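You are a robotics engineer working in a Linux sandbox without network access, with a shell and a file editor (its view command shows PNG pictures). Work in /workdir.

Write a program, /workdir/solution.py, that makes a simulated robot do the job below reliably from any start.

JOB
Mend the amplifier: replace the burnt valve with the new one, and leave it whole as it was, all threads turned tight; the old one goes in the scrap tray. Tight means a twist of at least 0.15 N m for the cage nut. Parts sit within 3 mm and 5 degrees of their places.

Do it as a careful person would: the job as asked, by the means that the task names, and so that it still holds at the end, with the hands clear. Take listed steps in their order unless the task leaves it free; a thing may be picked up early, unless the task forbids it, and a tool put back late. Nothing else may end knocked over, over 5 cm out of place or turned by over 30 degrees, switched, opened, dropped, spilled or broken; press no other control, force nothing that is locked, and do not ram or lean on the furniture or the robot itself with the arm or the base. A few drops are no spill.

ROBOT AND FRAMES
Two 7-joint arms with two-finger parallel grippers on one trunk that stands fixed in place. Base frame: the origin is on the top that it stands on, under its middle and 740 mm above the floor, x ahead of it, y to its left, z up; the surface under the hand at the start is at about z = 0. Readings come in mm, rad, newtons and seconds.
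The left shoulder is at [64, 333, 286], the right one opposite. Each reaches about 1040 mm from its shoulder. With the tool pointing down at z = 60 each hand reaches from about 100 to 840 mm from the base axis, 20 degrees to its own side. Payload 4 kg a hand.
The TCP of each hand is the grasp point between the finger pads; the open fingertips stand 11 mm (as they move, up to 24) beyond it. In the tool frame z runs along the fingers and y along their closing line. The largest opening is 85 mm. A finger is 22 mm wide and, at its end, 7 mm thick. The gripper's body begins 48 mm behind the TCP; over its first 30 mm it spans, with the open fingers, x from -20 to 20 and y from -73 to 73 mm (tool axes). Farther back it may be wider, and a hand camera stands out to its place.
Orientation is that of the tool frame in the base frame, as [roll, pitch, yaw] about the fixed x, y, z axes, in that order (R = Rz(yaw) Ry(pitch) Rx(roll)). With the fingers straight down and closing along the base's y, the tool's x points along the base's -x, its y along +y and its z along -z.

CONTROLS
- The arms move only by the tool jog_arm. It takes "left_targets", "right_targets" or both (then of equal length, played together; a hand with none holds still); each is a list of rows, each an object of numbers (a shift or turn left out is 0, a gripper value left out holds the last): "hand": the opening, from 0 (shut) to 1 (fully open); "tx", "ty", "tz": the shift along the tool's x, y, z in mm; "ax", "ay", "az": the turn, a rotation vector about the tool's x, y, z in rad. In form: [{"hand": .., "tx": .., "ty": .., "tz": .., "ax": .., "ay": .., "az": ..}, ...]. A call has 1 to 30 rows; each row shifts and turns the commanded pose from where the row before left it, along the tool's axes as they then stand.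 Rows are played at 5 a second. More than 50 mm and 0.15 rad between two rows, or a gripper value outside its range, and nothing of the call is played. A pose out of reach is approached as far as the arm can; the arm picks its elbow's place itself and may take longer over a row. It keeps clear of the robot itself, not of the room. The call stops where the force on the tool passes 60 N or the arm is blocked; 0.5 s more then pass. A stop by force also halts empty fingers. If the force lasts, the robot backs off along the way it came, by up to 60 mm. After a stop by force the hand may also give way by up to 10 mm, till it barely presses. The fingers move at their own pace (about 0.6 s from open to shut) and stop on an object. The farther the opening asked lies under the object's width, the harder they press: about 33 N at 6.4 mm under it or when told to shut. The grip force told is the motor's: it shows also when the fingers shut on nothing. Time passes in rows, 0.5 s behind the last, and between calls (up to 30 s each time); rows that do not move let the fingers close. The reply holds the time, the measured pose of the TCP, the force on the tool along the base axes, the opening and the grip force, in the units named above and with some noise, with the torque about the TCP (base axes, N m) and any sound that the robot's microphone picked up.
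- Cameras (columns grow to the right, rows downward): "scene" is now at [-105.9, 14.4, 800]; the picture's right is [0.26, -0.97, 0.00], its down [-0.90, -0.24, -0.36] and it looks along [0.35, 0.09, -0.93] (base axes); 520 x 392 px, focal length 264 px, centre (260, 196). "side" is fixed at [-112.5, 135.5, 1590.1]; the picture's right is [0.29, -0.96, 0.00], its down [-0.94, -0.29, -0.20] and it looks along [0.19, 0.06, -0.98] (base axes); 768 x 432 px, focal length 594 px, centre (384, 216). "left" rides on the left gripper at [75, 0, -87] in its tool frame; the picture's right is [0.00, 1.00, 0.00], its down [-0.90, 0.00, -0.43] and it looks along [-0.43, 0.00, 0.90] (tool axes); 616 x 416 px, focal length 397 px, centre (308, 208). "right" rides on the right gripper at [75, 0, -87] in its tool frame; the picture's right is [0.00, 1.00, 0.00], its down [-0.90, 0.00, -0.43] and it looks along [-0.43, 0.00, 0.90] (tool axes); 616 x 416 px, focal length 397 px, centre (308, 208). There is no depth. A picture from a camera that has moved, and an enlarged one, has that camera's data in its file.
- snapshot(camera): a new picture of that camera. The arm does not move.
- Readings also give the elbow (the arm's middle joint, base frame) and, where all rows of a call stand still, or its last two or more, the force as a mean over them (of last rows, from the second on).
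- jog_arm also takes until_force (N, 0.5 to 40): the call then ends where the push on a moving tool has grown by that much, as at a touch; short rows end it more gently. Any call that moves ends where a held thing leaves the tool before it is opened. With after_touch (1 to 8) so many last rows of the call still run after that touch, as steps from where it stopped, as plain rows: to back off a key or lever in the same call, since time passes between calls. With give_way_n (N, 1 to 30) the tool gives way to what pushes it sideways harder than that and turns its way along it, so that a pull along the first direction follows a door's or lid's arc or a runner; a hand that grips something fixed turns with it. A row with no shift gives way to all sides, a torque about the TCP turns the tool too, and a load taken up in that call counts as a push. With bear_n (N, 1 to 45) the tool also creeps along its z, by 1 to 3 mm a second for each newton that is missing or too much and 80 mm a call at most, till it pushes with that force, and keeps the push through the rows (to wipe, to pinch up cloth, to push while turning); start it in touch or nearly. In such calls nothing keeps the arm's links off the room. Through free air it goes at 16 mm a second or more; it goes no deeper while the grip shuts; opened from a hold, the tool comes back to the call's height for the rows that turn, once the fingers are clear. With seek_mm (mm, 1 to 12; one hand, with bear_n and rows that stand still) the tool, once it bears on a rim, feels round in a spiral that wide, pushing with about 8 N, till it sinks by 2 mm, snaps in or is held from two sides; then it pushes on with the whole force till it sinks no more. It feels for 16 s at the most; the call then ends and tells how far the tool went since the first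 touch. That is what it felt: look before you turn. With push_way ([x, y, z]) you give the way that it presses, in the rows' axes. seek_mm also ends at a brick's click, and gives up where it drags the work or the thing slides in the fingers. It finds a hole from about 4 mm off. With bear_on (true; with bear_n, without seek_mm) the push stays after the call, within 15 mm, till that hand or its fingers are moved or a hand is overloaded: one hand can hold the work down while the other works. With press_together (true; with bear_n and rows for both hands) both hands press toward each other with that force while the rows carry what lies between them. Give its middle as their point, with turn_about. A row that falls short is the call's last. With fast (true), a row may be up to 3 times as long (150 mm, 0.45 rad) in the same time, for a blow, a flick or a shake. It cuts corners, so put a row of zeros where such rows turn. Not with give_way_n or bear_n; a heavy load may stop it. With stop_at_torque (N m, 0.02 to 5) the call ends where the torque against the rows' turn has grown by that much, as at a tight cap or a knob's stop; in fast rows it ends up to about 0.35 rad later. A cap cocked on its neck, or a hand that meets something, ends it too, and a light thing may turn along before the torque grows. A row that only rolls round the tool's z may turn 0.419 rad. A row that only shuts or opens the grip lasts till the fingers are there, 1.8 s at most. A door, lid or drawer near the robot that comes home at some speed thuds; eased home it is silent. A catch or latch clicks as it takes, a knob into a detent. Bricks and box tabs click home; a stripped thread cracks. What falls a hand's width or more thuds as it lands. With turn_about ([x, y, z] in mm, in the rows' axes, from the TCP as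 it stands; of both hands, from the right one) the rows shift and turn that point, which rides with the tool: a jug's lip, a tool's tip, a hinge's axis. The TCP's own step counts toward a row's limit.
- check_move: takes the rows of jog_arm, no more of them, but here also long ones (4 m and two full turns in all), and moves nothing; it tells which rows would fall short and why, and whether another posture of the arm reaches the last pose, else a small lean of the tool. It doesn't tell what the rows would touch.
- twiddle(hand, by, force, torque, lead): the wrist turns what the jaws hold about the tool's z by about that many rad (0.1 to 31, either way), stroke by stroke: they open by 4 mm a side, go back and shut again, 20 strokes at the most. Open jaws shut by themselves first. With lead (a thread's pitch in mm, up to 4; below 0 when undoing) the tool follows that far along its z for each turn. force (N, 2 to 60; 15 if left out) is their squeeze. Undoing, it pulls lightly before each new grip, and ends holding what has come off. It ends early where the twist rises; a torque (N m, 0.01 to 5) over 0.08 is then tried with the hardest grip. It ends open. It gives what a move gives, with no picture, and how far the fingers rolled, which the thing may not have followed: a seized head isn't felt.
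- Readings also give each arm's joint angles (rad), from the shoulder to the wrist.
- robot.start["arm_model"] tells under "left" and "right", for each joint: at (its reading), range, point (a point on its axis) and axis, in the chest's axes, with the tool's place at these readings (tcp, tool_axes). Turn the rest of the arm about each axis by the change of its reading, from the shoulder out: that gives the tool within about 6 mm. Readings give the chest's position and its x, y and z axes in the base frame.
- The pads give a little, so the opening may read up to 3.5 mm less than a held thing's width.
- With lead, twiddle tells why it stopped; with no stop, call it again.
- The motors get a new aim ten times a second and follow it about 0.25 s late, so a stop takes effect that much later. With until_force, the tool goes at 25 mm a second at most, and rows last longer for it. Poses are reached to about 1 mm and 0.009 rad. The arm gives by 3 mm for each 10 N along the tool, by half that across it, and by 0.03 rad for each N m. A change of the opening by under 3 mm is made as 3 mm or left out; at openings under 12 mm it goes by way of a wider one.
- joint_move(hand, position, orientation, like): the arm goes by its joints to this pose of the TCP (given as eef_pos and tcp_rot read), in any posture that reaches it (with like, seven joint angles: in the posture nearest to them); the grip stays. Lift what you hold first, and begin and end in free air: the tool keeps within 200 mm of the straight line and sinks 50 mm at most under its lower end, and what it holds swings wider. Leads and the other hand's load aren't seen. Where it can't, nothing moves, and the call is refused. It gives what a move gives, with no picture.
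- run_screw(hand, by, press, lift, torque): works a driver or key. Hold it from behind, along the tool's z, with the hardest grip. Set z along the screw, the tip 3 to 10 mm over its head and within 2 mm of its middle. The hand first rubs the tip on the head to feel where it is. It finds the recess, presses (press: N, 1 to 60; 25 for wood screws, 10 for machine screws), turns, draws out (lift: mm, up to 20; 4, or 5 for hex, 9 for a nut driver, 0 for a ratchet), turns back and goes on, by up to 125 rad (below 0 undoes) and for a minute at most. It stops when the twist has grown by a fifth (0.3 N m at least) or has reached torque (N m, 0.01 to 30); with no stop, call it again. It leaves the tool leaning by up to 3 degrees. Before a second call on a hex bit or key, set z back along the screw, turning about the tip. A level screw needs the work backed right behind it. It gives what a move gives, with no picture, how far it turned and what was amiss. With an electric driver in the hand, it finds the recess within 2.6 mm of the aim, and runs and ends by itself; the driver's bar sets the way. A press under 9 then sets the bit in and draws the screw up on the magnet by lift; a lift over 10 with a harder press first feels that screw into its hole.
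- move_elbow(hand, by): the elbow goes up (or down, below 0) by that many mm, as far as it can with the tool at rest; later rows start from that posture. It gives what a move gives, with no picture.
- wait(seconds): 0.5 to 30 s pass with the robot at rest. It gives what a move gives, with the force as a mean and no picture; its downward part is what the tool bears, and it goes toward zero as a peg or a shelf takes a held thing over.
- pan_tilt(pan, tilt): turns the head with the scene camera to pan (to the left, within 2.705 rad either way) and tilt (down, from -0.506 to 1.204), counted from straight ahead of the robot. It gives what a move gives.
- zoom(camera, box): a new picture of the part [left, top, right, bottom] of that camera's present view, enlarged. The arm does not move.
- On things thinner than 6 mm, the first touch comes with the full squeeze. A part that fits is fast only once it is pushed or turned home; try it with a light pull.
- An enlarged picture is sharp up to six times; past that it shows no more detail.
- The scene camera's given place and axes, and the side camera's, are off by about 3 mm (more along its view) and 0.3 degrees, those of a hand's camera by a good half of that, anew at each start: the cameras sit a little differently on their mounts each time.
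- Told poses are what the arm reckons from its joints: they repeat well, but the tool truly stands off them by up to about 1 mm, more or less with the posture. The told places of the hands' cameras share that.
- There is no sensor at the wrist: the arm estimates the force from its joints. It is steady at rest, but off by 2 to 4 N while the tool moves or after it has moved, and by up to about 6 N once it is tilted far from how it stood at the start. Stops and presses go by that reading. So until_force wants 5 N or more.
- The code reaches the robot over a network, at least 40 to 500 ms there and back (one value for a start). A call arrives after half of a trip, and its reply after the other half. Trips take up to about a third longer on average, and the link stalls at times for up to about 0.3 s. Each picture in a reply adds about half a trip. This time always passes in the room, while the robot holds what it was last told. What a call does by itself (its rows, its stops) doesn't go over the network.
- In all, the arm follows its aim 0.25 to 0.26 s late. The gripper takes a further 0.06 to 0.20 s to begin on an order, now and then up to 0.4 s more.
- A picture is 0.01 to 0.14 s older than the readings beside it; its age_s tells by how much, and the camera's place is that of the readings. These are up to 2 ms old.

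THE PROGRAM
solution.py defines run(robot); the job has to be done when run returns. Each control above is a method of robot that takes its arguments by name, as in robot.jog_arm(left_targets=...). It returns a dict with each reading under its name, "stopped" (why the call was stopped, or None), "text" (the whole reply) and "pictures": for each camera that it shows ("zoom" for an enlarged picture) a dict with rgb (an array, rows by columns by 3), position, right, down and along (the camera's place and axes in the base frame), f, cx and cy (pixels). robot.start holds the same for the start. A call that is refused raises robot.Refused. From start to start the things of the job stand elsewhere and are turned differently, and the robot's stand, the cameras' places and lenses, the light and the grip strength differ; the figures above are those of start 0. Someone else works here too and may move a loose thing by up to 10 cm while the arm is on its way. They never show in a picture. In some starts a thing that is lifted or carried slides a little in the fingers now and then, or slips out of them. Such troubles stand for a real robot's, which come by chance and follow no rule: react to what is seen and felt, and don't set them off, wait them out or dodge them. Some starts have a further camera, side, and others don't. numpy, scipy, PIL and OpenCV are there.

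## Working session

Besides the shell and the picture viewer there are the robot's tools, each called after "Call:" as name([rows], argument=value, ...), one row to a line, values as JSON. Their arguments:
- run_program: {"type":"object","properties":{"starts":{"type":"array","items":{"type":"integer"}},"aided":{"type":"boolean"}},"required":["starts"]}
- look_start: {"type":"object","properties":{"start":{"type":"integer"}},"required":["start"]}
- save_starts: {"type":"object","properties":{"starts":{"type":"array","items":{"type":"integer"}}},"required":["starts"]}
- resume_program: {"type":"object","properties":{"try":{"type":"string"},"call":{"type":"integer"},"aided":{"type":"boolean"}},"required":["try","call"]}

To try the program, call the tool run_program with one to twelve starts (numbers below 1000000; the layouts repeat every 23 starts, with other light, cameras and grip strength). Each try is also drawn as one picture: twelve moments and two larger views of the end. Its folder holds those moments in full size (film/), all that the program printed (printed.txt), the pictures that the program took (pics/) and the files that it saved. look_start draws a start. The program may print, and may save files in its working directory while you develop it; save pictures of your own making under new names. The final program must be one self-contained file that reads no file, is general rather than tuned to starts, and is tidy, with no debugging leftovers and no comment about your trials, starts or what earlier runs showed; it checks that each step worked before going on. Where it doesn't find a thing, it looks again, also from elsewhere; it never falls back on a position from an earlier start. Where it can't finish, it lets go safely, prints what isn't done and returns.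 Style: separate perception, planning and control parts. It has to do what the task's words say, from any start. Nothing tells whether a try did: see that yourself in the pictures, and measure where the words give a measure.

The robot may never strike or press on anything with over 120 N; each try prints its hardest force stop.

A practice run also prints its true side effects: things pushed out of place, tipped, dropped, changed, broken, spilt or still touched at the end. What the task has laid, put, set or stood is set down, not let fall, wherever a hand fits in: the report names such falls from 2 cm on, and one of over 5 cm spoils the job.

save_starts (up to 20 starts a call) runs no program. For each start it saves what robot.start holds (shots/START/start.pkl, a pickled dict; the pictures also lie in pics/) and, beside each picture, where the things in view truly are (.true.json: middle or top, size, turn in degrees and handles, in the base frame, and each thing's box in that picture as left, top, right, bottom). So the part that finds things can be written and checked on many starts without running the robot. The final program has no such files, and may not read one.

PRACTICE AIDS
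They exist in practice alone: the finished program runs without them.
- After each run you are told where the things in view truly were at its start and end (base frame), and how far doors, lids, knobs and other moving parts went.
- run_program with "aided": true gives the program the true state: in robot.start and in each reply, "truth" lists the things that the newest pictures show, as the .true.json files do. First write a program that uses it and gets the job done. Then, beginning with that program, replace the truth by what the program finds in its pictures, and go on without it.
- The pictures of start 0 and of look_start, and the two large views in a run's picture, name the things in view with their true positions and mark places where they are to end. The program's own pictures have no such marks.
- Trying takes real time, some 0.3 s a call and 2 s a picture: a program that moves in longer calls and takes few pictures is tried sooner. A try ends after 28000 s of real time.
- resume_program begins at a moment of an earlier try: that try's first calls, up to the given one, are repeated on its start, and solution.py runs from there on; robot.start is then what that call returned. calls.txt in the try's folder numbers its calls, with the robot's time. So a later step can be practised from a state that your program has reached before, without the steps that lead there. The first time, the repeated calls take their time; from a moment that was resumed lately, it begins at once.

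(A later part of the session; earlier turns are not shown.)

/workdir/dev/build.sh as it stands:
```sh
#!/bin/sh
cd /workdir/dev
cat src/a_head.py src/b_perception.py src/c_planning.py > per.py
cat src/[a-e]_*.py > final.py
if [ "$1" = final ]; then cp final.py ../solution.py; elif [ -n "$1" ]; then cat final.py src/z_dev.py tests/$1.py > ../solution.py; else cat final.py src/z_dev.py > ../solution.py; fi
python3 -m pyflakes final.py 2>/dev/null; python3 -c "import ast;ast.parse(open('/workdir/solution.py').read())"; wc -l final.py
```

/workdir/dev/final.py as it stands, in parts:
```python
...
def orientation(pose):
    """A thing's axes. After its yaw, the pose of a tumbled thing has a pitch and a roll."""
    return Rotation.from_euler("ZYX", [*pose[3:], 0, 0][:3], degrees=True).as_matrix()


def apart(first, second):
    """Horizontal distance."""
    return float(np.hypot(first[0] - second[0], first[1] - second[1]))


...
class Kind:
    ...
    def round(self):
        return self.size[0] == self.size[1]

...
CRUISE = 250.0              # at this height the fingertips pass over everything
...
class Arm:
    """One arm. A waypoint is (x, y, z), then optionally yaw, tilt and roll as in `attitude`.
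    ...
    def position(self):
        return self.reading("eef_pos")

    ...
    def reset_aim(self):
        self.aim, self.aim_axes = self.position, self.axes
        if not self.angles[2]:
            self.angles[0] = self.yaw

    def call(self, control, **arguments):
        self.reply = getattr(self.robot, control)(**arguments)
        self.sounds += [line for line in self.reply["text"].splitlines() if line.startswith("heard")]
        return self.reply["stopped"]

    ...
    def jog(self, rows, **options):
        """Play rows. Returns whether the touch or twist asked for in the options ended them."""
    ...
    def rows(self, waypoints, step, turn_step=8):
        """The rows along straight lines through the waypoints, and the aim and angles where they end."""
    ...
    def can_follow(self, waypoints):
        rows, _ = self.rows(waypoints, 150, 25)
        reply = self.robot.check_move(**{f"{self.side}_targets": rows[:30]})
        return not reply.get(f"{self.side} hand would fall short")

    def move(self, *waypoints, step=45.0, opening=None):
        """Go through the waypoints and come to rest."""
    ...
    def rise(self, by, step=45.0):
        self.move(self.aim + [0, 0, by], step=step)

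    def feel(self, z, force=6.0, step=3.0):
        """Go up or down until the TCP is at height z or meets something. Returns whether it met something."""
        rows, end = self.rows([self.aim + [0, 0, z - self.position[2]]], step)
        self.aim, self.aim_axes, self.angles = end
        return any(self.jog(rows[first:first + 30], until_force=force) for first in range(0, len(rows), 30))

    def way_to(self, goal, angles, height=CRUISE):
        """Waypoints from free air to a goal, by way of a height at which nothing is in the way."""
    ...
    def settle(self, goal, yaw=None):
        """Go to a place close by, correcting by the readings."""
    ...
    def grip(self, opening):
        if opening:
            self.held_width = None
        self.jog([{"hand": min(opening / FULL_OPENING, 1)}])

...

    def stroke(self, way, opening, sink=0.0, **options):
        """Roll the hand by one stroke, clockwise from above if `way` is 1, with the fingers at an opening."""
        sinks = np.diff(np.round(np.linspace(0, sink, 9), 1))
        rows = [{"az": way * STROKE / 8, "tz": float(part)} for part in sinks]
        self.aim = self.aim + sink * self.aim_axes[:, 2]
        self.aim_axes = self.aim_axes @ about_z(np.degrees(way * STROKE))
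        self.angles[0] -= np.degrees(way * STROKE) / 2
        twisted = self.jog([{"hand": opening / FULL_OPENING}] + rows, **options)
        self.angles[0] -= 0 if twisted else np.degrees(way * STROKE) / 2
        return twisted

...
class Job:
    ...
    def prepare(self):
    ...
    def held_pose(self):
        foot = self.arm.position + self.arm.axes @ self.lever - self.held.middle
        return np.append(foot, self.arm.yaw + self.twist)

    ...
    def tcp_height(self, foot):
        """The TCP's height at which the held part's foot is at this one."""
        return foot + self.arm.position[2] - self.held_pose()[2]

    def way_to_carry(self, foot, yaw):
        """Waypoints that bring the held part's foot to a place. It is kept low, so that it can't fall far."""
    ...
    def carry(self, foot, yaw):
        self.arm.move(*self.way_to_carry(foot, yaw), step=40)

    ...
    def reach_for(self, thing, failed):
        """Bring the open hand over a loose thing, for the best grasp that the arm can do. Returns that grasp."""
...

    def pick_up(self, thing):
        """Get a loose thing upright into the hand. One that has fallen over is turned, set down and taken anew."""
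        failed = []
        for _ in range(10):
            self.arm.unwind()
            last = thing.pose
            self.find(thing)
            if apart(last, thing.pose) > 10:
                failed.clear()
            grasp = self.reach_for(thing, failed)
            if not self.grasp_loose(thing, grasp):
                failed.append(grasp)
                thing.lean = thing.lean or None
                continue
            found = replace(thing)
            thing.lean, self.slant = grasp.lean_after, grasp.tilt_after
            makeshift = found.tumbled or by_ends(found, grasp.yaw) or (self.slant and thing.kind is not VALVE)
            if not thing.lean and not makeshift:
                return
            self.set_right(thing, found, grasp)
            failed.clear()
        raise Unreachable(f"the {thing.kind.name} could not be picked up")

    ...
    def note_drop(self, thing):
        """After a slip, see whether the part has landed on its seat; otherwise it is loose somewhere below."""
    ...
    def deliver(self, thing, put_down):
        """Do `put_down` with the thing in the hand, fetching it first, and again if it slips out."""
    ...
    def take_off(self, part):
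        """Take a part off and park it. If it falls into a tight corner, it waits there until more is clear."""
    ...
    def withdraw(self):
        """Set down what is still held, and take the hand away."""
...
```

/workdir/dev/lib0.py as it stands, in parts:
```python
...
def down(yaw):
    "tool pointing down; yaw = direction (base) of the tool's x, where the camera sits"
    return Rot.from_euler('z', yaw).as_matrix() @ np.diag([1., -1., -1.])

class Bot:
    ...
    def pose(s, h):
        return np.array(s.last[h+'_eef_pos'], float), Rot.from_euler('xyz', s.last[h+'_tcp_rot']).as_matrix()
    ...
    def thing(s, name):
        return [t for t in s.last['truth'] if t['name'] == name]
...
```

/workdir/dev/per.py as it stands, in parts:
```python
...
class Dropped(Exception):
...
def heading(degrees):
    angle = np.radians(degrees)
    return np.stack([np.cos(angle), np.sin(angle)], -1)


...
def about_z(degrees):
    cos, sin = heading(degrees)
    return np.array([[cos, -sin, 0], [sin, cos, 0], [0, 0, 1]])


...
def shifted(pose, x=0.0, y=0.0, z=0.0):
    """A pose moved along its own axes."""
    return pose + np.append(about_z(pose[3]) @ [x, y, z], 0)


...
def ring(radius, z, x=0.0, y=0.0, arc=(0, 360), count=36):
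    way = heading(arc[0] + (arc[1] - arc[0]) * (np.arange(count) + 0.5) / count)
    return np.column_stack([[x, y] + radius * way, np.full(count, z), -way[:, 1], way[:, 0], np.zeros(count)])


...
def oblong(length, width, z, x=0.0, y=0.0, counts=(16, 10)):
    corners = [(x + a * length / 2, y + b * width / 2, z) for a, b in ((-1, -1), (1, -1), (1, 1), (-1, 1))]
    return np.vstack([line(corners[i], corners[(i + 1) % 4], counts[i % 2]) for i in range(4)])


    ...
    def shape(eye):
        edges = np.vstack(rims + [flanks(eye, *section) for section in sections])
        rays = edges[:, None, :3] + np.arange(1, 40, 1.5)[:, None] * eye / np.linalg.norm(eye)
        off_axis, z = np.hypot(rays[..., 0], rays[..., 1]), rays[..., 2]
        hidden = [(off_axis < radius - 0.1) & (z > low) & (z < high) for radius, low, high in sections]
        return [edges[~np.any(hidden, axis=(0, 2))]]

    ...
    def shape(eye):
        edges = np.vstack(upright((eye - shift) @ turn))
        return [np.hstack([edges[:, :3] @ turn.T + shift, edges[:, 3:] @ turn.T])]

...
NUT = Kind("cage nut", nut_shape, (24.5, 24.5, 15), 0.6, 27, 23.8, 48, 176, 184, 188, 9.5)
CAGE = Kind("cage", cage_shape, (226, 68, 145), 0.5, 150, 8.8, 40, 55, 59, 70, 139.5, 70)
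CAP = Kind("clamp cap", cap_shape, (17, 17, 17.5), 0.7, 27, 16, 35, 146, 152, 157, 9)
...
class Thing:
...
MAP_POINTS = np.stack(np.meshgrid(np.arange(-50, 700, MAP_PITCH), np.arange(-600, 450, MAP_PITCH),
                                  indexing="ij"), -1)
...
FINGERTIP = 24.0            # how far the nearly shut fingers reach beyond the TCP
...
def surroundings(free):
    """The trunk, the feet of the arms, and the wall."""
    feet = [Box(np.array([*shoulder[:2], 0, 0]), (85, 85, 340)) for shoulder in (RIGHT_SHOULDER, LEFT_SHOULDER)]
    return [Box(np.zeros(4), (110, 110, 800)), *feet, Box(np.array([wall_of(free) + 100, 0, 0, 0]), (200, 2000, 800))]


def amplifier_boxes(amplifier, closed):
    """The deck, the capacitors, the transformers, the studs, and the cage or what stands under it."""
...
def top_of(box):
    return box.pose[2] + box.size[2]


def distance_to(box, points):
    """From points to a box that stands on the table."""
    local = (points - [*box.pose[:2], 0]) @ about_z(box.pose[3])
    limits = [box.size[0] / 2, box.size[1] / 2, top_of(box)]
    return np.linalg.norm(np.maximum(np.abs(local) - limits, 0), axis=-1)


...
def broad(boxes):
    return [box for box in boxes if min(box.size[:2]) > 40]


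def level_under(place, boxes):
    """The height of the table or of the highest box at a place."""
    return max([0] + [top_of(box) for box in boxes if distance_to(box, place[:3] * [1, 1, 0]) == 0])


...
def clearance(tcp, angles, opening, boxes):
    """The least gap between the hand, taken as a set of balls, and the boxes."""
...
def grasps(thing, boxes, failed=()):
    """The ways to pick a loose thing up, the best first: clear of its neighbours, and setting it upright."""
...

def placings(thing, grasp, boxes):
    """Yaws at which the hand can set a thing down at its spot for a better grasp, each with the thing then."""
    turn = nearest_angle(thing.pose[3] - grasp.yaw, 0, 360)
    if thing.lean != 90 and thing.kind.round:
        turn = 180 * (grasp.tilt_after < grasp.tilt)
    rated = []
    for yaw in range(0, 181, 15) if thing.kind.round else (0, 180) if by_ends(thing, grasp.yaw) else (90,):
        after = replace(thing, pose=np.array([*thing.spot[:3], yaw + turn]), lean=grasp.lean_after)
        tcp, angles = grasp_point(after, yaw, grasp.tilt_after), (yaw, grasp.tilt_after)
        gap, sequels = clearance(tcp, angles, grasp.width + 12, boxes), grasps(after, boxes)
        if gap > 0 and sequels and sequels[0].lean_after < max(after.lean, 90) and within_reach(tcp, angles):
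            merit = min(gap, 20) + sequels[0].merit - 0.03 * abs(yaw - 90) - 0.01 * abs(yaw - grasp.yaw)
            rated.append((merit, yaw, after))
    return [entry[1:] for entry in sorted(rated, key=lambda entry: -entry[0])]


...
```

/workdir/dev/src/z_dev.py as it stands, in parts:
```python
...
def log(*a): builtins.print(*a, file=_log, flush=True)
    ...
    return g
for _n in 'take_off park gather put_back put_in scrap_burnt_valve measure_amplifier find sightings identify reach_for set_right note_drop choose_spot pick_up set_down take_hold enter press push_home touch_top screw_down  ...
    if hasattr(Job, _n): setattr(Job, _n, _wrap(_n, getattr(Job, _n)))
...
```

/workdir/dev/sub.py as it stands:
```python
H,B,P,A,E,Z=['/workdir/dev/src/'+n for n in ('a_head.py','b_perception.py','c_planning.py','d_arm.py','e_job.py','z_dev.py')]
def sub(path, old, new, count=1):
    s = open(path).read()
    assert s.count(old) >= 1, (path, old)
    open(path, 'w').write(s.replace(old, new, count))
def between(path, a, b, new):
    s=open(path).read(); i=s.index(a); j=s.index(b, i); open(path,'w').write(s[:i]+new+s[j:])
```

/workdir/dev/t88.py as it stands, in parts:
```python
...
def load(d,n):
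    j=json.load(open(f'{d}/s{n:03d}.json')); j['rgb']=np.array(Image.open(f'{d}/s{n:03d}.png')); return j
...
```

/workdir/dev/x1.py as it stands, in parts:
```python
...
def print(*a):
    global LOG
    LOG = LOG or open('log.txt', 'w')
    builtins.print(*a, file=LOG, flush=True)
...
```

```bash
cd /workdir/dev; python3 - <<'EOF'
from sub import *
sub(P, '''def placings(thing, grasp, boxes):''', '''def drags(thing, boxes):
    """Ways to drag a thing into the open by its upper side, the best first: the TCP, the yaw and the shift."""
    if thing.toppled:       # its outline takes in the room that it needs to swing upright
        side = np.sign(thing.lean[1])
        top = shifted(thing.pose, y=79 * side)[:3] * [1, 1, 0] + [0, 0, 68]
        outline = oblong(226, 180, 10, y=50 * side)[:, :3] @ about_z(thing.pose[3]).T + thing.pose[:3] * [1, 1, 0]
        flat = replace(thing, pose=np.array([*thing.pose[:2], 34 - CAGE.middle, thing.pose[3]]), lean=(0, 90 * side))
    else:
        top = thing.pose[:3] + [0, 0, thing.kind.size[0 if thing.lean == 90 else 2]]
        outline, flat = ring(thing.kind.size[0] / 2, 8, count=12)[:, :3] + thing.pose[:3], thing
    tcp, rated = top + [0, 0, FINGERTIP], []
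    for way, length in product(heading(np.arange(0, 360, 30)), (30, 60, 90) if thing.toppled else (20, 35)):
        shift = np.append(length * way, 0)
        path = np.linspace(outline, outline + shift, 7)
        gaps = np.array([distance_to(box, path).min(1) for box in boxes])
        if (gaps[:, -1].min() < 3 or np.any((gaps[:, 0] > 0) & (gaps.min(1) == 0))
                or level_under(top + 1.5 * shift, broad(boxes)) < max(flat.pose[2], 0) - 1):
            continue
        gap, yaw = max((min(clearance(place, [yaw], 0, boxes) for place in (tcp, tcp + shift)) - abs(yaw - 90) / 99, yaw)
                       for yaw in range(0, 166, 15))
        sequels = grasps(replace(flat, pose=flat.pose + np.append(shift, 0)), boxes)
        if gap > -2 and sequels and sequels[0].gap > 0:
            rated.append((sequels[0].merit + min(gap, 4) + min(gaps[:, -1].min(), 15) - length / 10, tcp, yaw, shift))
    return [entry[1:] for entry in sorted(rated, key=lambda entry: -entry[0])]


def placings(thing, grasp, boxes):''')
EOF
./build.sh >/dev/null; cat > t89.py <<'EOF'
from per import *
import sys,time
from multiprocessing import Pool
amp=np.array([146.,110,0,88])
free=np.zeros(MAP_POINTS.shape[:2],bool); free[MAP_POINTS[...,0]<600]=True
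boxes=surroundings(free)+amplifier_boxes(amp,False)
def f(a):
    kind,lean,x,y=a; kind={0:NUT,1:CAP}[kind]
    t=Thing(kind,shifted(amp,x,y,55),lean); t.pose[3]=30
    if min(distance_to(b,t.pose[:3]+[0,0,8]) for b in boxes if top_of(b)>60)<kind.size[0]/2-1: return ' '
    g=grasps(t,boxes)
    if g and g[0].gap>0: return '.'
    d=drags(t,boxes)
    return ('d' if d else '+') if g else 'D' if d else 'X'
xs=range(-120,121,10); ys=range(-124,-25,7)
with Pool(4) as p:
  for kind,lean in ((0,0),(0,90),(1,90)):
    r=p.map(f,[(kind,lean,x,y) for y in ys for x in xs]); print(kind,lean)
    for i,y in enumerate(ys): print('%5d'%y,' '.join(r[i*len(xs):(i+1)*len(xs)]))
EOF
nproc; time python3 t89.py
```

```text
2
0 0
 -124                   X + . . . . X                  
 -117                                                  
 -110                                                  
 -103                                                  
  -96                                                  
  -89                                                  
  -82                                                  
  -75                   X D D D D D X                  
  -68                   X D D d D D X                  
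  -61                   X D d . . d +                  
  -54 .               + d d . . . . . .               .
  -47 . . d d . . . . . . . . . . . . . . . . . d . . .
  -40 . . . . . . . . . . . . . . . . . . . . . . . . .
  -33 . . . d . . . . . . . . . . . . . . . . . d . . .
  -26 . . . .                                   . . . .
0 90
 -124                   X + . . . + X                  
 -117                                                  
 -110                                                  
 -103                                                  
  -96                                                  
  -89                                                  
  -82                                                  
  -75                   D D D D D D X                  
  -68                   D D D d d D D                  
  -61                   D d . . . d d                  
  -54 .               d d d . . . . . .               +
  -47 . . d d . . . . . . . . . . . . . . . . . d d . .
  -40 . . . . . . . . . . . . . . . . . . . . . . . . .
  -33 . . d d . . . . . . . . . . . . . . . . . d d d .
  -26 . . d +                                   + d . .
1 90
 -124                   D d . . . d D                  
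 -117                                                  
 -110                                                  
 -103                                                  
  -96                                                  
  -89                                                  
  -82                   X X X X X X X                  
  -75                   X D D D D D X                  
  -68                   X D D d d D X                  
  -61                   X d . . . d +                  
  -54 . + X X X X X + + d d . . . . . . + X X X X X + +
  -47 . . d d . . . . . . . . . . . . . . . . . d d . .
  -40 . . . . . . . . . . . . . . . . . . . . . . . . .
  -33 . . d d . . . . . . . . . . . . . . . . . d d d .
  -26 . . d + + + + + + + + + + + + + + + + + + + d . .
real	1m2.383s
user	1m58.834s
sys	0m0.160s
```

```bash
cd /workdir/dev; python3 - <<'EOF'
from sub import *
between(P, "def drags(thing, boxes):", "def placings(", '''def upper_side(thing):
    """The middle of a loose thing's upper side, and its outline. The toppled cage's has room to swing upright."""
    if thing.kind.round:
        width, _, height = thing.kind.size
        top = thing.pose[:3] + [0, 0, width if thing.lean == 90 else height]
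        return top, ring(width / 2, 8, count=12)[:, :3] + thing.pose[:3]
    top = thing.pose[:3] + thing.middle - 79 * orientation([*thing.pose, *thing.lean])[:, 2] + [0, 0, 34]
    outline = oblong(226, 180, 10, y=50 * np.sign(thing.lean[1]))[:, :3] @ about_z(thing.pose[3]).T
    return top, outline + [*thing.pose[:2], 0]


def is_cramped(thing, boxes, failed):
    """Whether a nut, a cap or the cage on its side had better be dragged into the open before it is gripped."""
    if thing.kind not in (NUT, CAP) and not (thing.toppled and abs(thing.lean[1]) > 60):
        return False
    top, outline = upper_side(thing)
    hemmed_in = thing.toppled and any(distance_to(box, outline).min() == 0 for box in boxes)
    return top[2] < 110 and (hemmed_in or len(failed) > 2 or not grasps(thing, boxes))


def drags(thing, boxes):
    """The ways to drag a thing by its upper side to where it can be gripped, the best first: TCP, yaw and shift."""
    top, outline = upper_side(thing)
    tcp, level, rated = top + [0, 0, FINGERTIP], outline[0, 2] - 10, []
    if thing.toppled:       # once it is clear, it lies flat
        thing = replace(thing, pose=np.array([*thing.pose[:2], 34 - CAGE.middle, thing.pose[3]]))
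    for way, length in product(heading(np.arange(0, 360, 30)), (35, 70, 105) if thing.toppled else (20, 35)):
        shift = np.append(length * way, 0)
        gaps = np.array([distance_to(box, np.linspace(outline, outline + shift, 8)).min(1) for box in boxes])
        room, runs_into = gaps[:, -1].min(), np.any((gaps[:, 0] > 0) & (gaps.min(1) == 0))
        if room < 3 or runs_into or level_under(top + 1.5 * shift, broad(boxes)) < level:
            continue
        gap, yaw = max((min(clearance(place, [yaw], 0, boxes) for place in (tcp, tcp + shift)) - abs(yaw - 90) / 90,
                        yaw) for yaw in range(0, 166, 15))
        sequels = grasps(replace(thing, pose=thing.pose + np.append(shift, 0)), boxes)
        if gap > -2 and sequels and sequels[0].gap > 0:
            rated.append((sequels[0].merit + min(gap, 4) + min(room, 20) - length / 10, tcp, yaw, shift))
    return [entry[1:] for entry in sorted(rated, key=lambda entry: -entry[0])]


''')
sub(A, '''    def stroke(self, way,''', '''    def wipe(self, shift, force):
        """Move level while pressing down."""
        self.jog(self.rows([self.aim + shift], 5)[0] + [{"tz": 0.0}] * 2, bear_n=force)
        self.reset_aim()

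    def stroke(self, way,''')
sub(E, '''    def pick_up(self, thing):''', '''    def drag_clear(self, thing):
        """Press the shut fingertips on a thing and drag it into the open. Returns whether there was a way to."""
        for tcp, yaw, shift in drags(thing, self.boxes(but=thing))[:5]:
            way = self.arm.way_to([*tcp[:2], CRUISE], [yaw])
            if self.arm.can_follow(way + [tcp, tcp + shift]):
                self.arm.move(*way, opening=0)
                self.arm.feel(tcp[2] + 25, force=10, step=10)
                self.arm.settle([*tcp[:2], self.arm.position[2]])
                self.arm.feel(tcp[2] - 5)
                if self.arm.position[2] < tcp[2] + 12:
                    self.arm.wipe(shift, 12)
                    thing.pose, thing.lean = thing.pose + np.append(0.8 * shift, 0), None
                self.arm.rise(60, step=10)
                return True
        return False

    def pick_up(self, thing):''')
sub(E, '''                failed.clear()
            grasp = self.reach_for(thing, failed)
''', '''                failed.clear()
            if is_cramped(thing, self.boxes(but=thing), failed) and self.drag_clear(thing):
                failed.clear()
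                continue
            grasp = self.reach_for(thing, failed)
''')
sub(Z, "pull_out check_hold'", "pull_out check_hold drag_clear'")
EOF
cat > tests/pocket.py <<'EOF'


# test: a nut or cap is let go over the pocket in front of the capacitors, and the cage on its way
def _let_fall(job, rng, outward):
    arm, cage = job.arm, job.cage
    home = job.home(cage)
    ends = [np.array([*home[:2], 200.]), cage.spot[:3] + [0, 0, 30]]
    first, last = ends if outward else ends[::-1]
    job.carry(first, 90)
    way = np.array([w[:3] for w in job.way_to_carry(last, 90)][:-1])
    share = rng.uniform(0.35, 0.85)
    k = int(round((share if outward else 1 - share) * (len(way) - 2)))
    arm.move(*way[:k + 1], step=40)
    log('TEST drop at', job.held_pose(), 'outward', outward)
    arm.held_width = None
    arm.jog([{'hand': 0.35}] + arm.rows(list(way[k + 1:k + 3]), 40)[0]); arm.reset_aim()
    arm.call('wait', seconds=1.5)
    t = [(t['centre'], t['tilt']) for t in job.robot.pan_tilt(pan=0, tilt=1.2).get('truth', []) if t['name'] == 'valve cage' and 'centre' in t]
    print('cage', t, end=' ')
    job.note_drop(cage)
def _pocket(job, rng, part):
    place = shifted(job.amplifier, rng.uniform(-25, 25), rng.uniform(-78, -66), 125)
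    job.carry(place, 90)
    job.arm.feel(job.tcp_height(rng.uniform(95, 115)))
    job.arm.grip(40); job.arm.call('wait', seconds=1.5); job.arm.rise(70)
    name = part.kind.name
    seen = [t for t in job.robot.snapshot(camera='right').get('truth', []) if t['name'] == name and 'centre' in t]
    t = min(seen, key=lambda t: apart(t['centre'], place), default=None)
    print(name, t and (np.round((t['centre'] - job.amplifier[:3]) @ about_z(job.amplifier[3])).tolist(), t['tilt']), end=' '); log('TEST drop', name)
    job.note_drop(part)
def _test(robot):
    job = Job(robot); rng = np.random.default_rng(int(abs(robot.start['right_eef_pos'][1]) * 10 + robot.start['pictures']['scene']['f'] * 100))
    job.prepare()
    try:
        for part in job.parts[:4]: job.take_off(part)
    except Unfinished as e:
        print('FAILED before the test', e); return
    for k, part in enumerate([job.parts[0], job.parts[3], job.parts[1], job.cage, job.cage, job.cage]):
        drags_before = _state.get('drags', 0)
        try:
            try:
                job.pick_up(part)
                _let_fall(job, rng, k % 2) if part is job.cage else _pocket(job, rng, part)
            except Dropped: job.note_drop(part); print('own slip', end=' ')
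            job.deliver(part, job.set_down)
            print('ok', _state.get('drags', 0) - drags_before); log('TEST ok')
        except Unfinished as e:
            print('FAILED', _state.get('drags', 0) - drags_before, e); log('TEST failed')
            if part is job.cage or job.held: break
    job.withdraw()
_wipe = Arm.wipe
def _count_wipe(arm, *a): _state['drags'] = _state.get('drags', 0) + 1; return _wipe(arm, *a)
Arm.wipe = _count_wipe
_run = _test
EOF
./build.sh pocket; awk 'length>120' final.py
```

```text
1993 final.py
```

Call:
run_program(starts=[0,2,4,5,7,11,15,16], aided=true)

```text
start 0: the program ran to its end; ended at 1018 s after 461 calls; force stops 0; side effects: none; picture: runs/073_start0/film.png
truly, at the start (base frame, mm): amplifier chassis middle [186.0, 109.0, 94.0], turned -88.0 degrees; valve cage middle [143.0, 107.0, 128.0], turned -88.0 degrees; new valve middle [175.0, -76.0, 55.0], turned -180.0 degrees; cage nut middle [139.0, 203.0, 184.0], turned -88.0 degrees; cage nut middle [146.0, 11.0, 184.0], turned -88.0 degrees; scrap tray top [30.0, -151.0, 2.0], turned -95.0 degrees
truly, at the end (base frame, mm): amplifier chassis middle [186.0, 109.0, 94.0], turned -88.0 degrees; valve clamp middle [143.0, 107.0, 154.0], turned -88.0 degrees; valve cage middle [485.0, -29.0, 73.0], turned -90.0 degrees; good valve middle [142.0, 135.0, 102.0], turned -88.0 degrees; new valve middle [175.0, -76.0, 55.0], turned -180.0 degrees; clamp cap middle [141.0, 171.0, 155.0], turned -88.0 degrees; clamp cap middle [470.0, -310.0, 9.0], turned -180.0 degrees; cage nut middle [364.0, -200.0, 8.0], turned 10.0 degrees; cage nut middle [471.0, -244.0, 8.0], turned -110.0 degrees; burnt valve middle [144.0, 79.0, 102.0],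 turned -88.0 degrees; scrap tray top [30.0, -151.0, 2.0], turned -95.0 degrees; valve stand middle [175.0, -106.0, 11.0], turned -90.0 degrees; amplifier leaflet middle [426.0, 497.0, 133.0], turned -105.0 degrees; scrap tray middle [30.0, -151.0, 18.0], turned -95.0 degrees
cage nut ([-15.0, -73.0, 63.0], 0) ok 1
clamp cap ([10.0, -73.0, 64.0], 0) ok 1
cage nut ([-5.0, -70.0, 63.0], 0) ok 1
cage [([380.0, 12.0, 73.0], 0)] ok 0
cage [([415.0, -20.0, 73.0], 0)] ok 0
cage [([380.0, 12.0, 73.0], 0)] ok 0

start 2: the program ran to its end; ended at 886 s after 484 calls; force stops 0; side effects: none; picture: runs/073_start2/film.png
truly, at the start (base frame, mm): amplifier chassis middle [229.0, 157.0, 94.0], turned -97.0 degrees; valve cage middle [186.0, 162.0, 128.0], turned -97.0 degrees; new valve middle [313.0, -66.0, 55.0], turned 156.0 degrees; cage nut middle [197.0, 257.0, 184.0], turned -97.0 degrees; cage nut middle [175.0, 67.0, 184.0], turned -97.0 degrees; scrap tray top [137.0, -133.0, 2.0], turned -67.0 degrees; valve stand middle [301.0, -93.0, 11.0], turned -114.0 degrees
truly, at the end (base frame, mm): amplifier chassis middle [229.0, 157.0, 94.0], turned -97.0 degrees; valve clamp middle [186.0, 162.0, 154.0], turned -97.0 degrees; valve cage middle [485.0, -31.0, 73.0], turned -90.0 degrees; good valve middle [190.0, 190.0, 102.0], turned -97.0 degrees; new valve middle [313.0, -66.0, 55.0], turned 156.0 degrees; clamp cap middle [194.0, 226.0, 155.0], turned -97.0 degrees; cage nut middle [261.0, 177.0, 63.0], turned -140.0 degrees; cage nut middle [255.0, 131.0, 63.0], turned -21.0 degrees; burnt valve middle [183.0, 134.0, 102.0], turned -97.0 degrees; scrap tray top [137.0, -133.0, 2.0], turned -67.0 degrees; valve stand middle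 [301.0, -93.0, 11.0], turned -114.0 degrees; scrap tray middle [137.0, -133.0, 18.0], turned -67.0 degrees; amplifier leaflet middle [490.0, 528.0, 133.0], turned -91.0 degrees
cage nut ([-23.0, -72.0, 63.0], 0) FAILED 0 the cage nut lies where the hand cannot get at it
clamp cap ([-17.0, -74.0, 79.0], 0) FAILED 0 the clamp cap was not found
cage nut ([-23.0, -72.0, 63.0], 0) FAILED 0 the cage nut lies where the hand cannot get at it
cage [([410.0, 18.0, 73.0], 0)] ok 0
cage [([420.0, 65.0, 73.0], 0)] ok 0
cage [([437.0, 103.0, 34.0], 90)] ok 0

start 4: the program ran to its end; ended at 967 s after 549 calls; force stops 0; side effects: none; picture: runs/073_start4/film.png
truly, at the start (base frame, mm): amplifier chassis middle [236.0, 142.0, 94.0], turned -86.0 degrees; valve cage middle [193.0, 139.0, 128.0], turned -86.0 degrees; good valve middle [191.0, 167.0, 102.0], turned -86.0 degrees; new valve middle [208.0, -51.0, 55.0], turned -142.0 degrees; cage nut middle [186.0, 235.0, 184.0], turned -86.0 degrees; cage nut middle [200.0, 43.0, 184.0], turned -86.0 degrees; burnt valve middle [195.0, 111.0, 102.0], turned -86.0 degrees; scrap tray top [40.0, -165.0, 2.0], turned -66.0 degrees; amplifier leaflet middle [479.0, 481.0, 133.0], turned -89.0 degrees; valve stand middle [226.0, -74.0, 11.0], turned -52.0 degrees
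truly, at the end (base frame, mm): amplifier chassis middle [236.0, 142.0, 94.0], turned -86.0 degrees; valve clamp middle [193.0, 139.0, 154.0], turned -86.0 degrees; valve cage middle [486.0, -30.0, 73.0], turned -90.0 degrees; good valve middle [191.0, 167.0, 102.0], turned -86.0 degrees; new valve middle [208.0, -51.0, 55.0], turned -142.0 degrees; clamp cap middle [189.0, 203.0, 155.0], turned -86.0 degrees; clamp cap middle [468.0, -310.0, 9.0], turned -150.0 degrees; cage nut middle [363.0, -201.0, 8.0], turned 32.0 degrees; cage nut middle [470.0, -245.0, 8.0], turned -77.0 degrees; burnt valve middle [195.0, 111.0, 102.0], turned -86.0 degrees; scrap tray top [40.0, -165.0, 2.0], turned -66.0 degrees; valve stand middle [226.0, -74.0, 11.0], turned -52.0 degrees; scrap tray middle [40.0, -165.0, 18.0], turned -66.0 degrees; amplifier leaflet middle [479.0, 481.0, 133.0], turned -89.0 degrees
cage nut ([4.0, -70.0, 63.0], 0) ok 1
clamp cap ([-17.0, -68.0, 64.0], 0) ok 1
cage nut ([-16.0, -67.0, 63.0], 0) ok 1
cage [([413.0, 10.0, 73.0], 0)] ok 0
cage [([452.0, 59.0, 34.0], 90)] ok 0
cage [([378.0, 25.0, 73.0], 0)] ok 0

start 5: the program ran to its end; ended at 1044 s after 516 calls; force stops 0; side effects: none; picture: runs/073_start5/film.png
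truly, at the start (base frame, mm): amplifier chassis middle [249.0, 149.0, 94.0], turned -102.0 degrees; valve cage middle [207.0, 158.0, 128.0], turned -102.0 degrees; new valve middle [260.0, -56.0, 55.0], turned -159.0 degrees; cage nut middle [227.0, 252.0, 184.0], turned -102.0 degrees; cage nut middle [187.0, 64.0, 184.0], turned -102.0 degrees; scrap tray top [72.0, -178.0, 2.0], turned -101.0 degrees; valve stand middle [270.0, -84.0, 11.0], turned -69.0 degrees; amplifier leaflet middle [500.0, 464.0, 133.0], turned -91.0 degrees
truly, at the end (base frame, mm): amplifier chassis middle [249.0, 150.0, 94.0], turned -102.0 degrees; valve clamp middle [207.0, 158.0, 154.0], turned -102.0 degrees; valve cage middle [485.0, -30.0, 73.0], turned -90.0 degrees; good valve middle [213.0, 186.0, 102.0], turned -102.0 degrees; new valve middle [259.0, -56.0, 55.0], turned -159.0 degrees; clamp cap middle [220.0, 221.0, 155.0], turned -102.0 degrees; clamp cap middle [470.0, -311.0, 9.0], turned -163.0 degrees; cage nut middle [365.0, -201.0, 8.0], turned -24.0 degrees; cage nut middle [471.0, -246.0, 8.0], turned 12.0 degrees; burnt valve middle [201.0, 131.0, 102.0], turned -102.0 degrees; scrap tray top [72.0, -178.0, 2.0], turned -101.0 degrees; valve stand middle [270.0, -84.0, 11.0], turned -69.0 degrees; scrap tray middle [72.0, -178.0, 18.0], turned -101.0 degrees
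cage nut ([17.0, -66.0, 63.0], 0) ok 0
clamp cap ([7.0, -66.0, 64.0], 0) ok 0
cage nut ([-9.0, -77.0, 63.0], 0) ok 1
cage [([418.0, 74.0, 34.0], 90)] ok 0
cage [([446.0, 58.0, 34.0], 90)] ok 0
own slip ok 0

start 7: the program ran to its end; ended at 1334 s after 588 calls; force stops 1, the hardest at 84 N; side effects: none; picture: runs/073_start7/film.png
truly, at the start (base frame, mm): amplifier chassis middle [181.0, 73.0, 94.0], turned -92.0 degrees; valve cage middle [138.0, 75.0, 128.0], turned -92.0 degrees; good valve middle [139.0, 103.0, 102.0], turned -92.0 degrees; new valve middle [208.0, -220.0, 55.0], turned 165.0 degrees; cage nut middle [141.0, 171.0, 184.0], turned -92.0 degrees; cage nut middle [135.0, -21.0, 184.0], turned -92.0 degrees; burnt valve middle [137.0, 47.0, 102.0], turned -92.0 degrees; scrap tray top [30.0, -180.0, 2.0], turned -93.0 degrees; amplifier leaflet middle [414.0, 362.0, 133.0], turned -93.0 degrees
truly, at the end (base frame, mm): amplifier chassis middle [181.0, 73.0, 94.0], turned -92.0 degrees; valve clamp middle [138.0, 75.0, 154.0], turned -92.0 degrees; valve cage middle [481.0, -28.0, 73.0], turned -90.0 degrees; good valve middle [139.0, 103.0, 102.0], turned -92.0 degrees; new valve middle [208.0, -220.0, 55.0], turned 165.0 degrees; clamp cap middle [140.0, 139.0, 155.0], turned -92.0 degrees; cage nut middle [360.0, -205.0, 8.0], turned 65.0 degrees; cage nut middle [217.0, 38.0, 63.0], turned -70.0 degrees; burnt valve middle [137.0, 47.0, 102.0], turned -92.0 degrees; scrap tray top [30.0, -180.0, 2.0], turned -93.0 degrees; valve stand middle [200.0, -249.0, 11.0], turned -105.0 degrees; scrap tray middle [30.0, -180.0, 18.0], turned -93.0 degrees; amplifier leaflet middle [398.0, 362.0, 133.0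], turned -96.0 degrees
cage nut ([-22.0, -76.0, 63.0], 0) FAILED 2 the cage nut lies where the hand cannot get at it
clamp cap ([9.0, -72.0, 63.0], 90) FAILED 0 the right arm did not get through: stopped in row 23 (right hand): the force on the tool passed its limit at 84 N (the readings are from after the stop); the commanded pose is now the measured one
cage nut ([-7.0, -55.0, 67.0], 90) ok 0
cage [([341.0, 16.0, 73.0], 0)] ok 0
cage [([309.0, 21.0, 73.0], 0)] ok 0
cage [([377.0, 7.0, 34.0], 90)] ok 0

start 11: the program ran to its end; ended at 917 s after 508 calls; force stops 0; side effects: none; picture: runs/073_start11/film.png
truly, at the start (base frame, mm): amplifier chassis middle [189.0, 136.0, 94.0], turned -92.0 degrees; valve cage middle [146.0, 138.0, 128.0], turned -92.0 degrees; new valve middle [266.0, -85.0, 55.0], turned 161.0 degrees; cage nut middle [149.0, 234.0, 184.0], turned -92.0 degrees; cage nut middle [143.0, 42.0, 184.0], turned -92.0 degrees; scrap tray top [66.0, -156.0, 2.0], turned -108.0 degrees; valve stand middle [256.0, -113.0, 11.0], turned -109.0 degrees
truly, at the end (base frame, mm): amplifier chassis middle [189.0, 136.0, 94.0], turned -92.0 degrees; valve clamp middle [146.0, 138.0, 154.0], turned -92.0 degrees; valve cage middle [485.0, -30.0, 73.0], turned -90.0 degrees; good valve middle [147.0, 166.0, 102.0], turned -92.0 degrees; new valve middle [266.0, -85.0, 55.0], turned 161.0 degrees; clamp cap middle [469.0, -310.0, 9.0], turned 178.0 degrees; cage nut middle [365.0, -200.0, 8.0], turned -2.0 degrees; cage nut middle [469.0, -247.0, 8.0], turned 32.0 degrees; burnt valve middle [145.0, 110.0, 102.0], turned -92.0 degrees; scrap tray top [66.0, -156.0, 2.0], turned -108.0 degrees; valve stand middle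 [256.0, -113.0, 11.0], turned -109.0 degrees; amplifier leaflet middle [408.0, 533.0, 133.0], turned -76.0 degrees; scrap tray middle [66.0, -156.0, 18.0], turned -108.0 degrees
cage nut ([21.0, -72.0, 63.0], 0) ok 1
clamp cap ([7.0, -77.0, 64.0], 0) ok 1
cage nut ([3.0, -76.0, 63.0], 0) ok 1
cage [([395.0, 30.0, 34.0], 90)] ok 0
cage [([380.0, 20.0, 73.0], 0)] ok 0
cage [([358.0, 35.0, 73.0], 0)] ok 0

start 15: the program ran to its end; ended at 1017 s after 567 calls; force stops 0; side effects: none; picture: runs/073_start15/film.png
truly, at the start (base frame, mm): amplifier chassis middle [204.0, 78.0, 94.0], turned -90.0 degrees; valve cage middle [161.0, 78.0, 128.0], turned -90.0 degrees; new valve middle [265.0, -171.0, 55.0], turned -162.0 degrees; cage nut middle [161.0, 174.0, 184.0], turned -90.0 degrees; cage nut middle [162.0, -18.0, 184.0], turned -90.0 degrees; scrap tray top [53.0, -171.0, 2.0], turned -89.0 degrees; valve stand middle [274.0, -200.0, 11.0], turned -72.0 degrees
truly, at the end (base frame, mm): amplifier chassis middle [204.0, 78.0, 94.0], turned -90.0 degrees; valve clamp middle [161.0, 78.0, 154.0], turned -90.0 degrees; valve cage middle [487.0, -32.0, 73.0], turned -90.0 degrees; good valve middle [161.0, 106.0, 102.0], turned -90.0 degrees; new valve middle [265.0, -171.0, 55.0], turned -162.0 degrees; clamp cap middle [161.0, 142.0, 155.0], turned -90.0 degrees; clamp cap middle [529.0, -276.0, 9.0], turned -165.0 degrees; cage nut middle [474.0, -316.0, 8.0], turned 44.0 degrees; cage nut middle [470.0, -247.0, 8.0], turned -134.0 degrees; burnt valve middle [162.0, 50.0, 102.0], turned -90.0 degrees; scrap tray top [53.0, -171.0, 2.0], turned -89.0 degrees; valve stand middle [274.0, -200.0, 11.0], turned -72.0 degrees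; scrap tray middle [53.0, -171.0, 18.0], turned -89.0 degrees; amplifier leaflet middle [463.0, 466.0, 133.0], turned -90.0 degrees
cage nut ([25.0, -36.0, 63.0], 180) ok 0
clamp cap ([-20.0, -75.0, 64.0], 0) ok 1
cage nut ([13.0, -72.0, 63.0], 0) ok 1
cage [([480.0, 6.0, 34.0], 90)] ok 0
cage [([351.0, 15.0, 73.0], 0)] ok 0
cage [([423.0, 18.0, 34.0], 90)] ok 0

start 16: the program ran to its end; ended at 1138 s after 539 calls; force stops 0; side effects: none; picture: runs/073_start16/film.png
truly, at the start (base frame, mm): amplifier chassis middle [170.0, 85.0, 94.0], turned -83.0 degrees; valve cage middle [127.0, 79.0, 128.0], turned -83.0 degrees; new valve middle [337.0, -5.0, 55.0], turned 169.0 degrees; cage nut middle [115.0, 175.0, 184.0], turned -83.0 degrees; cage nut middle [140.0, -16.0, 184.0], turned -83.0 degrees; scrap tray top [39.0, -174.0, 2.0], turned -68.0 degrees; valve stand middle [331.0, -34.0, 11.0], turned -101.0 degrees; amplifier leaflet middle [401.0, 508.0, 133.0], turned -83.0 degrees
truly, at the end (base frame, mm): amplifier chassis middle [170.0, 85.0, 94.0], turned -83.0 degrees; valve clamp middle [127.0, 79.0, 154.0], turned -83.0 degrees; valve cage middle [499.0, -29.0, 73.0], turned -90.0 degrees; good valve middle [124.0, 107.0, 102.0], turned -83.0 degrees; new valve middle [372.0, 147.0, 15.0], turned 67.0 degrees; clamp cap middle [119.0, 143.0, 155.0], turned -83.0 degrees; clamp cap middle [467.0, -309.0, 9.0], turned -163.0 degrees; cage nut middle [378.0, -200.0, 8.0], turned 57.0 degrees; cage nut middle [470.0, -245.0, 8.0], turned -122.0 degrees; burnt valve middle [131.0, 52.0, 102.0], turned -83.0 degrees; scrap tray top [39.0, -174.0, 2.0], turned -68.0 degrees; valve stand middle [321.0, -35.0, 11.0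], turned -91.0 degrees; amplifier leaflet middle [401.0, 508.0, 133.0], turned -83.0 degrees; scrap tray middle [39.0, -174.0, 18.0], turned -68.0 degrees
cage nut ([-4.0, -76.0, 63.0], 0) ok 1
clamp cap ([-21.0, -70.0, 64.0], 0) ok 1
cage nut ([15.0, -54.0, 63.0], 180) ok 0
own slip ok 0
cage [([510.0, -5.0, 34.0], 90)] ok 0
cage [([385.0, -15.0, 73.0], 0)] ok 0
```

```bash
cd /workdir; n=$(grep -n "passed its limit" runs/073_start7/log.txt | head -1 | cut -d: -f1); sed -n "$((n-22)),$((n+3))p" runs/073_start7/log.txt | cut -c1-220; echo; awk '/TEST drop cage nut/{f=1} f' runs/073_start7/log.txt | grep -v "check_move" | cut -c1-170 | sed -e 's/ q=\[[^]]*\]//' | head -48
```

```text
REC pic56 clamp cap -> [111.  -46.8  55.  -30.3] s=0.66 m=18 lean=90 truth-fit=[ 99.  127.8   0. ] tilt 90
REC pic56 clamp cap -> [111.3  88.3  55.   -7.8] s=0.66 m=13 lean=90 truth-fit=[98.7 -7.3 -0. ] tilt 90
REC pic56 clamp cap -> [210.8  81.3  55.  212.5] s=0.86 m=41 lean=90 truth-fit=[-0.8 -0.3  0. ] tilt 90
REC pic56 clamp cap -> [111.1  87.4  55.   -3.3] s=0.68 m=15 lean=90 truth-fit=[98.9 -6.4  0. ] tilt 90
REC pic56 clamp cap -> [219.8  46.3  55.  190.7] s=0.84 m=38 lean=90 truth-fit=[-9.8 34.7  0. ] tilt 90
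  #272 zoom {'camera': 'right', 'box': [376, 0, 569, 192]} pic 57
REC pic57 clamp cap -> [333.6 165.1   0.   88.8] s=0.94 m=35 lean=90 truth-fit=[-123.6  -84.1   55. ] tilt 90
  #273 zoom {'camera': 'right', 'box': [210, 13, 411, 213]} pic 58
REC pic58 clamp cap -> [212.1  79.4  55.  221.8] s=0.68 m=21 lean=90 truth-fit=[-2.1  1.6  0. ] tilt 90
  #274 zoom {'camera': 'right', 'box': [226, 59, 417, 250]} pic 59
REC pic59 clamp cap -> [220.3  46.6  55.    9.7] s=0.65 m=12 lean=90 truth-fit=[-10.3  34.4   0. ] tilt 90
  #275 zoom {'camera': 'right', 'box': [66, 0, 253, 186]} pic 60
REC pic60 clamp cap -> [ 82.2 144.1   0.  267.6] s=0.77 m=30 lean=90 truth-fit=[127.8 -63.1  55. ] tilt 90
RET sightings (([333.6 165.1   0.   88.8] s=0.94, 90), ([ 82.2 144.1   0.  267.6] s=0.77, 90)) 
CALL identify (<clamp cap [333.6 165.1   0.   88.8] lean=90>)
  #276 check_move {} every row is in reach
  #277 [719.8] jog_arm 10 p=[334.  165.  157.2] F=[-0.7 -3.6  2.3] Mz=0.08 w=85.2 g=0.1 q=[ 0.8  0.8 -0.5  1.3  0.4  1.2  0.2]  
  #278 snapshot {'camera': 'right'} pic 61
REC pic61 clamp cap -> [333.2 173.7  -0.   -3.9] s=0.82 m=26 lean=90 truth-fit=[-193.2  -34.7  146. ] tilt 0
RET identify True 
CALL reach_for (<clamp cap [333.2 173.7  -0.   -3.9] lean=90>, ())
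  #279 check_move {} every row is in reach
  #280 [727.4] jog_arm 26 p=[357.  175.3 188.2] F=[-2.8 -3.1 -2.7] Mz=-0.01 w=25.5 g=0.1 q=[ 0.7  1.  -0.4  0.8 -0.1  1.6 -1. ] stopped in row 23 (right hand): the force on the tool passed its limit at 84 N (the readings
  #281 [729.1] wait 0['seconds'] p=[356.7 175.8 189.9] F=[-2.  -4.  -0.7] Mz=-0.13 w=25.5 g=0.0 q=[ 0.7  1.  -0.4  0.8 -0.1  1.6 -1. ]  ['stops so far: 1, the hardest at 84 N']
RAISE reach_for Unfinished the right arm did not get through: stopped in row 23 (right hand): the force on the tool passed its limit at 84 N (the readings are from after the stop); the commanded pose is now the measured 
RAISE pick_up Unfinished the right arm did not get through: stopped in row 23 (right hand): the force on the tool passed its limit at 84 N (the readings are from after the stop); the commanded pose is now the measured on

TEST drop cage nut
CALL note_drop (<cage nut [ 471.6 -244.7    0.   180. ] lean=0>)
  #197 [551.5] jog_arm 1 p=[212.1  49.9 202.1] F=[ 0.5 -2.7  0. ] Mz=0.12 w=50.0 g=0.0  
CALL pick_up (<cage nut [212.3  49.2  55.  150.1] lean=None>)
CALL find (<cage nut [212.3  49.2  55.  150.1] lean=None>)
CALL identify (<cage nut [212.3  49.2  55.  150.1] lean=None>)
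  #199 [556.1] jog_arm 15 p=[212.4  49.7 172.5] F=[-1.3 -0.2  1. ] Mz=0.13 w=85.2 g=0.1  
  #200 snapshot {'camera': 'right'} pic 37
REC pic37 cage nut -> [212.8  49.9  55.    0. ] s=0.74 m=34 lean=0 truth-fit=[0.2 0.1 0. ] tilt 0
RET identify True 
CALL drag_clear (<cage nut [212.8  49.9  55.    0. ] lean=0>)
  #202 [562.5] jog_arm 7 p=[213.   49.1 250. ] F=[-1.6 -2.7  0.4] Mz=0.09 w=0.0 g=28.2  
  #203 [568.8] jog_arm 14['until_force'] p=[212.9  49.3 118.4] F=[ 0.2 -2.3  1.3] Mz=0.06 w=0.0 g=28.1  
  #204 [570.5] jog_arm 3 p=[213.2  50.2 118.5] F=[ 1.  -2.4  1.9] Mz=0.16 w=0.0 g=27.9  
  #205 [573.3] jog_arm 10['until_force'] p=[213.3  50.8 101.1] F=[0.1 0.2 1.7] Mz=0.15 w=0.0 g=28.5 stopped in row 9 (right hand): 
  #206 [575.6] jog_arm 6['bear_n'] p=[202.9  68.8  87.9] F=[-1.8 -1.8  4.6] Mz=0.13 w=0.0 g=27.7  
  #207 [578.3] jog_arm 8 p=[203.3  67.9 146.4] F=[-0.4 -2.6  1.4] Mz=0.0 w=0.0 g=27.7  
RET drag_clear True 
CALL find (<cage nut [204.8  63.8  55.    0. ] lean=None>)
CALL identify (<cage nut [204.8  63.8  55.    0. ] lean=None>)
  #209 [581.0] jog_arm 6 p=[205.3  64.  172.4] F=[-0.4 -2.7  1.9] Mz=0.02 w=85.2 g=0.1  
  #210 snapshot {'camera': 'right'} pic 38
REC pic38 cage nut -> [212.5  50.   55.   -0. ] s=0.77 m=38 lean=0 truth-fit=[0.5 0.  0. ] tilt 0
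RET identify True 
CALL drag_clear (<cage nut [212.5  50.   55.   -0. ] lean=0>)
  #212 [587.4] jog_arm 7 p=[212.4  49.7 249.7] F=[-1.4 -1.5  2. ] Mz=0.02 w=0.0 g=24.9  
  #213 [593.7] jog_arm 14['until_force'] p=[211.9  49.7 118.7] F=[-1.7 -2.4  1.6] Mz=0.15 w=0.0 g=24.7  
  #214 [595.3] jog_arm 3 p=[212.1  49.7 118.8] F=[-1.7 -2.4  1.5] Mz=0.14 w=0.0 g=25.4  
  #215 [597.9] jog_arm 10['until_force'] p=[213.2  50.1 100.8] F=[-1.  -4.3  2.5] Mz=0.02 w=0.0 g=24.8 stopped in row 8 (right hand
  #216 [600.4] jog_arm 7['bear_n'] p=[202.   67.2  85. ] F=[-1.3 -2.7  1.8] Mz=0.16 w=0.0 g=25.2  
  #217 [603.1] jog_arm 8 p=[202.5  66.3 145.1] F=[ 0.  -1.9  1.1] Mz=-0.03 w=0.0 g=25.1  
RET drag_clear True 
CALL find (<cage nut [204.5  63.8  55.   -0. ] lean=None>)
CALL identify (<cage nut [204.5  63.8  55.   -0. ] lean=None>)
  #219 [605.8] jog_arm 6 p=[204.4  64.4 172.1] F=[-3.  -2.2  0.4] Mz=0.07 w=84.8 g=0.1  
  #220 snapshot {'camera': 'right'} pic 39
REC pic39 cage nut -> [219.6  67.5  55.   -0. ] s=0.00 m=-inf lean=0 truth-fit=[ -3.6 -27.5  -0. ] tilt 0
  #222 [611.9] jog_arm 14 p=[204.5  64.1 211.2] F=[-0.9 -3.2  2.4] Mz=0.17 w=84.8 g=0.1  
  #223 snapshot {'camera': 'right'} pic 40
REC pic40 cage nut -> [209.8  43.5  55.  172.8] s=0.40 m=-17 lean=90 truth-fit=[ 6.2 -3.5 -0. ] tilt 0
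  #225 [617.8] jog_arm 14 p=[204.5  63.3 172.5] F=[-1.2 -2.   1.9] Mz=0.03 w=84.8 g=0.1  
  #226 snapshot {'camera': 'right'} pic 41
REC pic41 cage nut -> [215.4  47.2  55.   66.1] s=0.45 m=-9 lean=90 truth-fit=[ 0.6 -7.2 -0. ] tilt 0
RET identify False 
  #228 [624.1] jog_arm 15 p=[204.5  88.7 290. ] F=[-2.8 -2.5  3.1] Mz=0.08 w=84.8 g=0.1  
CALL sightings (<cage nut [204.5  63.8  55.   -0. ] lean=None>)
  #229 snapshot {'camera': 'right'} pic 42
REC pic42 cage nut -> [215.7  40.6  55.    0. ] s=0.91 m=58 lean=0 truth-fit=[ 0.3 -0.6  0. ] tilt 0
```

```bash
cd /workdir; python3 - <<'EOF'
import json,glob
last=None
for f in sorted(glob.glob('runs/073_start16/s*.json')):
    j=json.load(open(f)); t=[(t['centre'],t['tilt']) for t in j['truth'] if t['name']=='new valve' and 'centre' in t]
    if t and t!=last: print(f,j['tcp'],t); last=t
EOF
grep -n "TEST\|note_drop\|left the tool" runs/073_start16/log.txt | cut -c1-160
```

```text
runs/073_start16/s001.json [299.7, -59.6, 430.0] [([337.0, -5.0, 55.0], 0)]
runs/073_start16/s097.json [328.9, 45.5, 289.7] [([372.0, 147.0, 15.0], 92)]
254:TEST drop cage nut
255:CALL note_drop (<cage nut [ 473.5 -243.4    0.    12.3] lean=0>)
310:TEST ok
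342:TEST drop clamp cap
343:CALL note_drop (<clamp cap [ 470.8 -309.9    0.    90.2] lean=0>)
434:TEST ok
464:TEST drop cage nut
465:CALL note_drop (<cage nut [ 381.8 -201.5    0.   120.8] lean=0>)
655:TEST ok
677:  #406 [889.7] jog_arm 5 p=[502.4 -30.  180.1] F=[ 0.6 -1.1  0.1] Mz=0.1 w=0.0 g=25.8 q=[ 0.2  0.8 -0.8  1.3  0.5  1.2  0.6] stopped in row 5 (right hand): 
680:CALL note_drop (<cage [502.9 -30.8   0.   90.1] lean=0>)
724:TEST ok
750:TEST drop at [386.2   4.1 113.9  90.2] outward 0
754:CALL note_drop (<cage [500.1 -29.4   0.   90.2] lean=0>)
837:TEST ok
863:TEST drop at [414.1  -5.5 113.9  90. ] outward 1
867:CALL note_drop (<cage [501.2 -30.1   0.   90. ] lean=0>)
910:TEST ok
```

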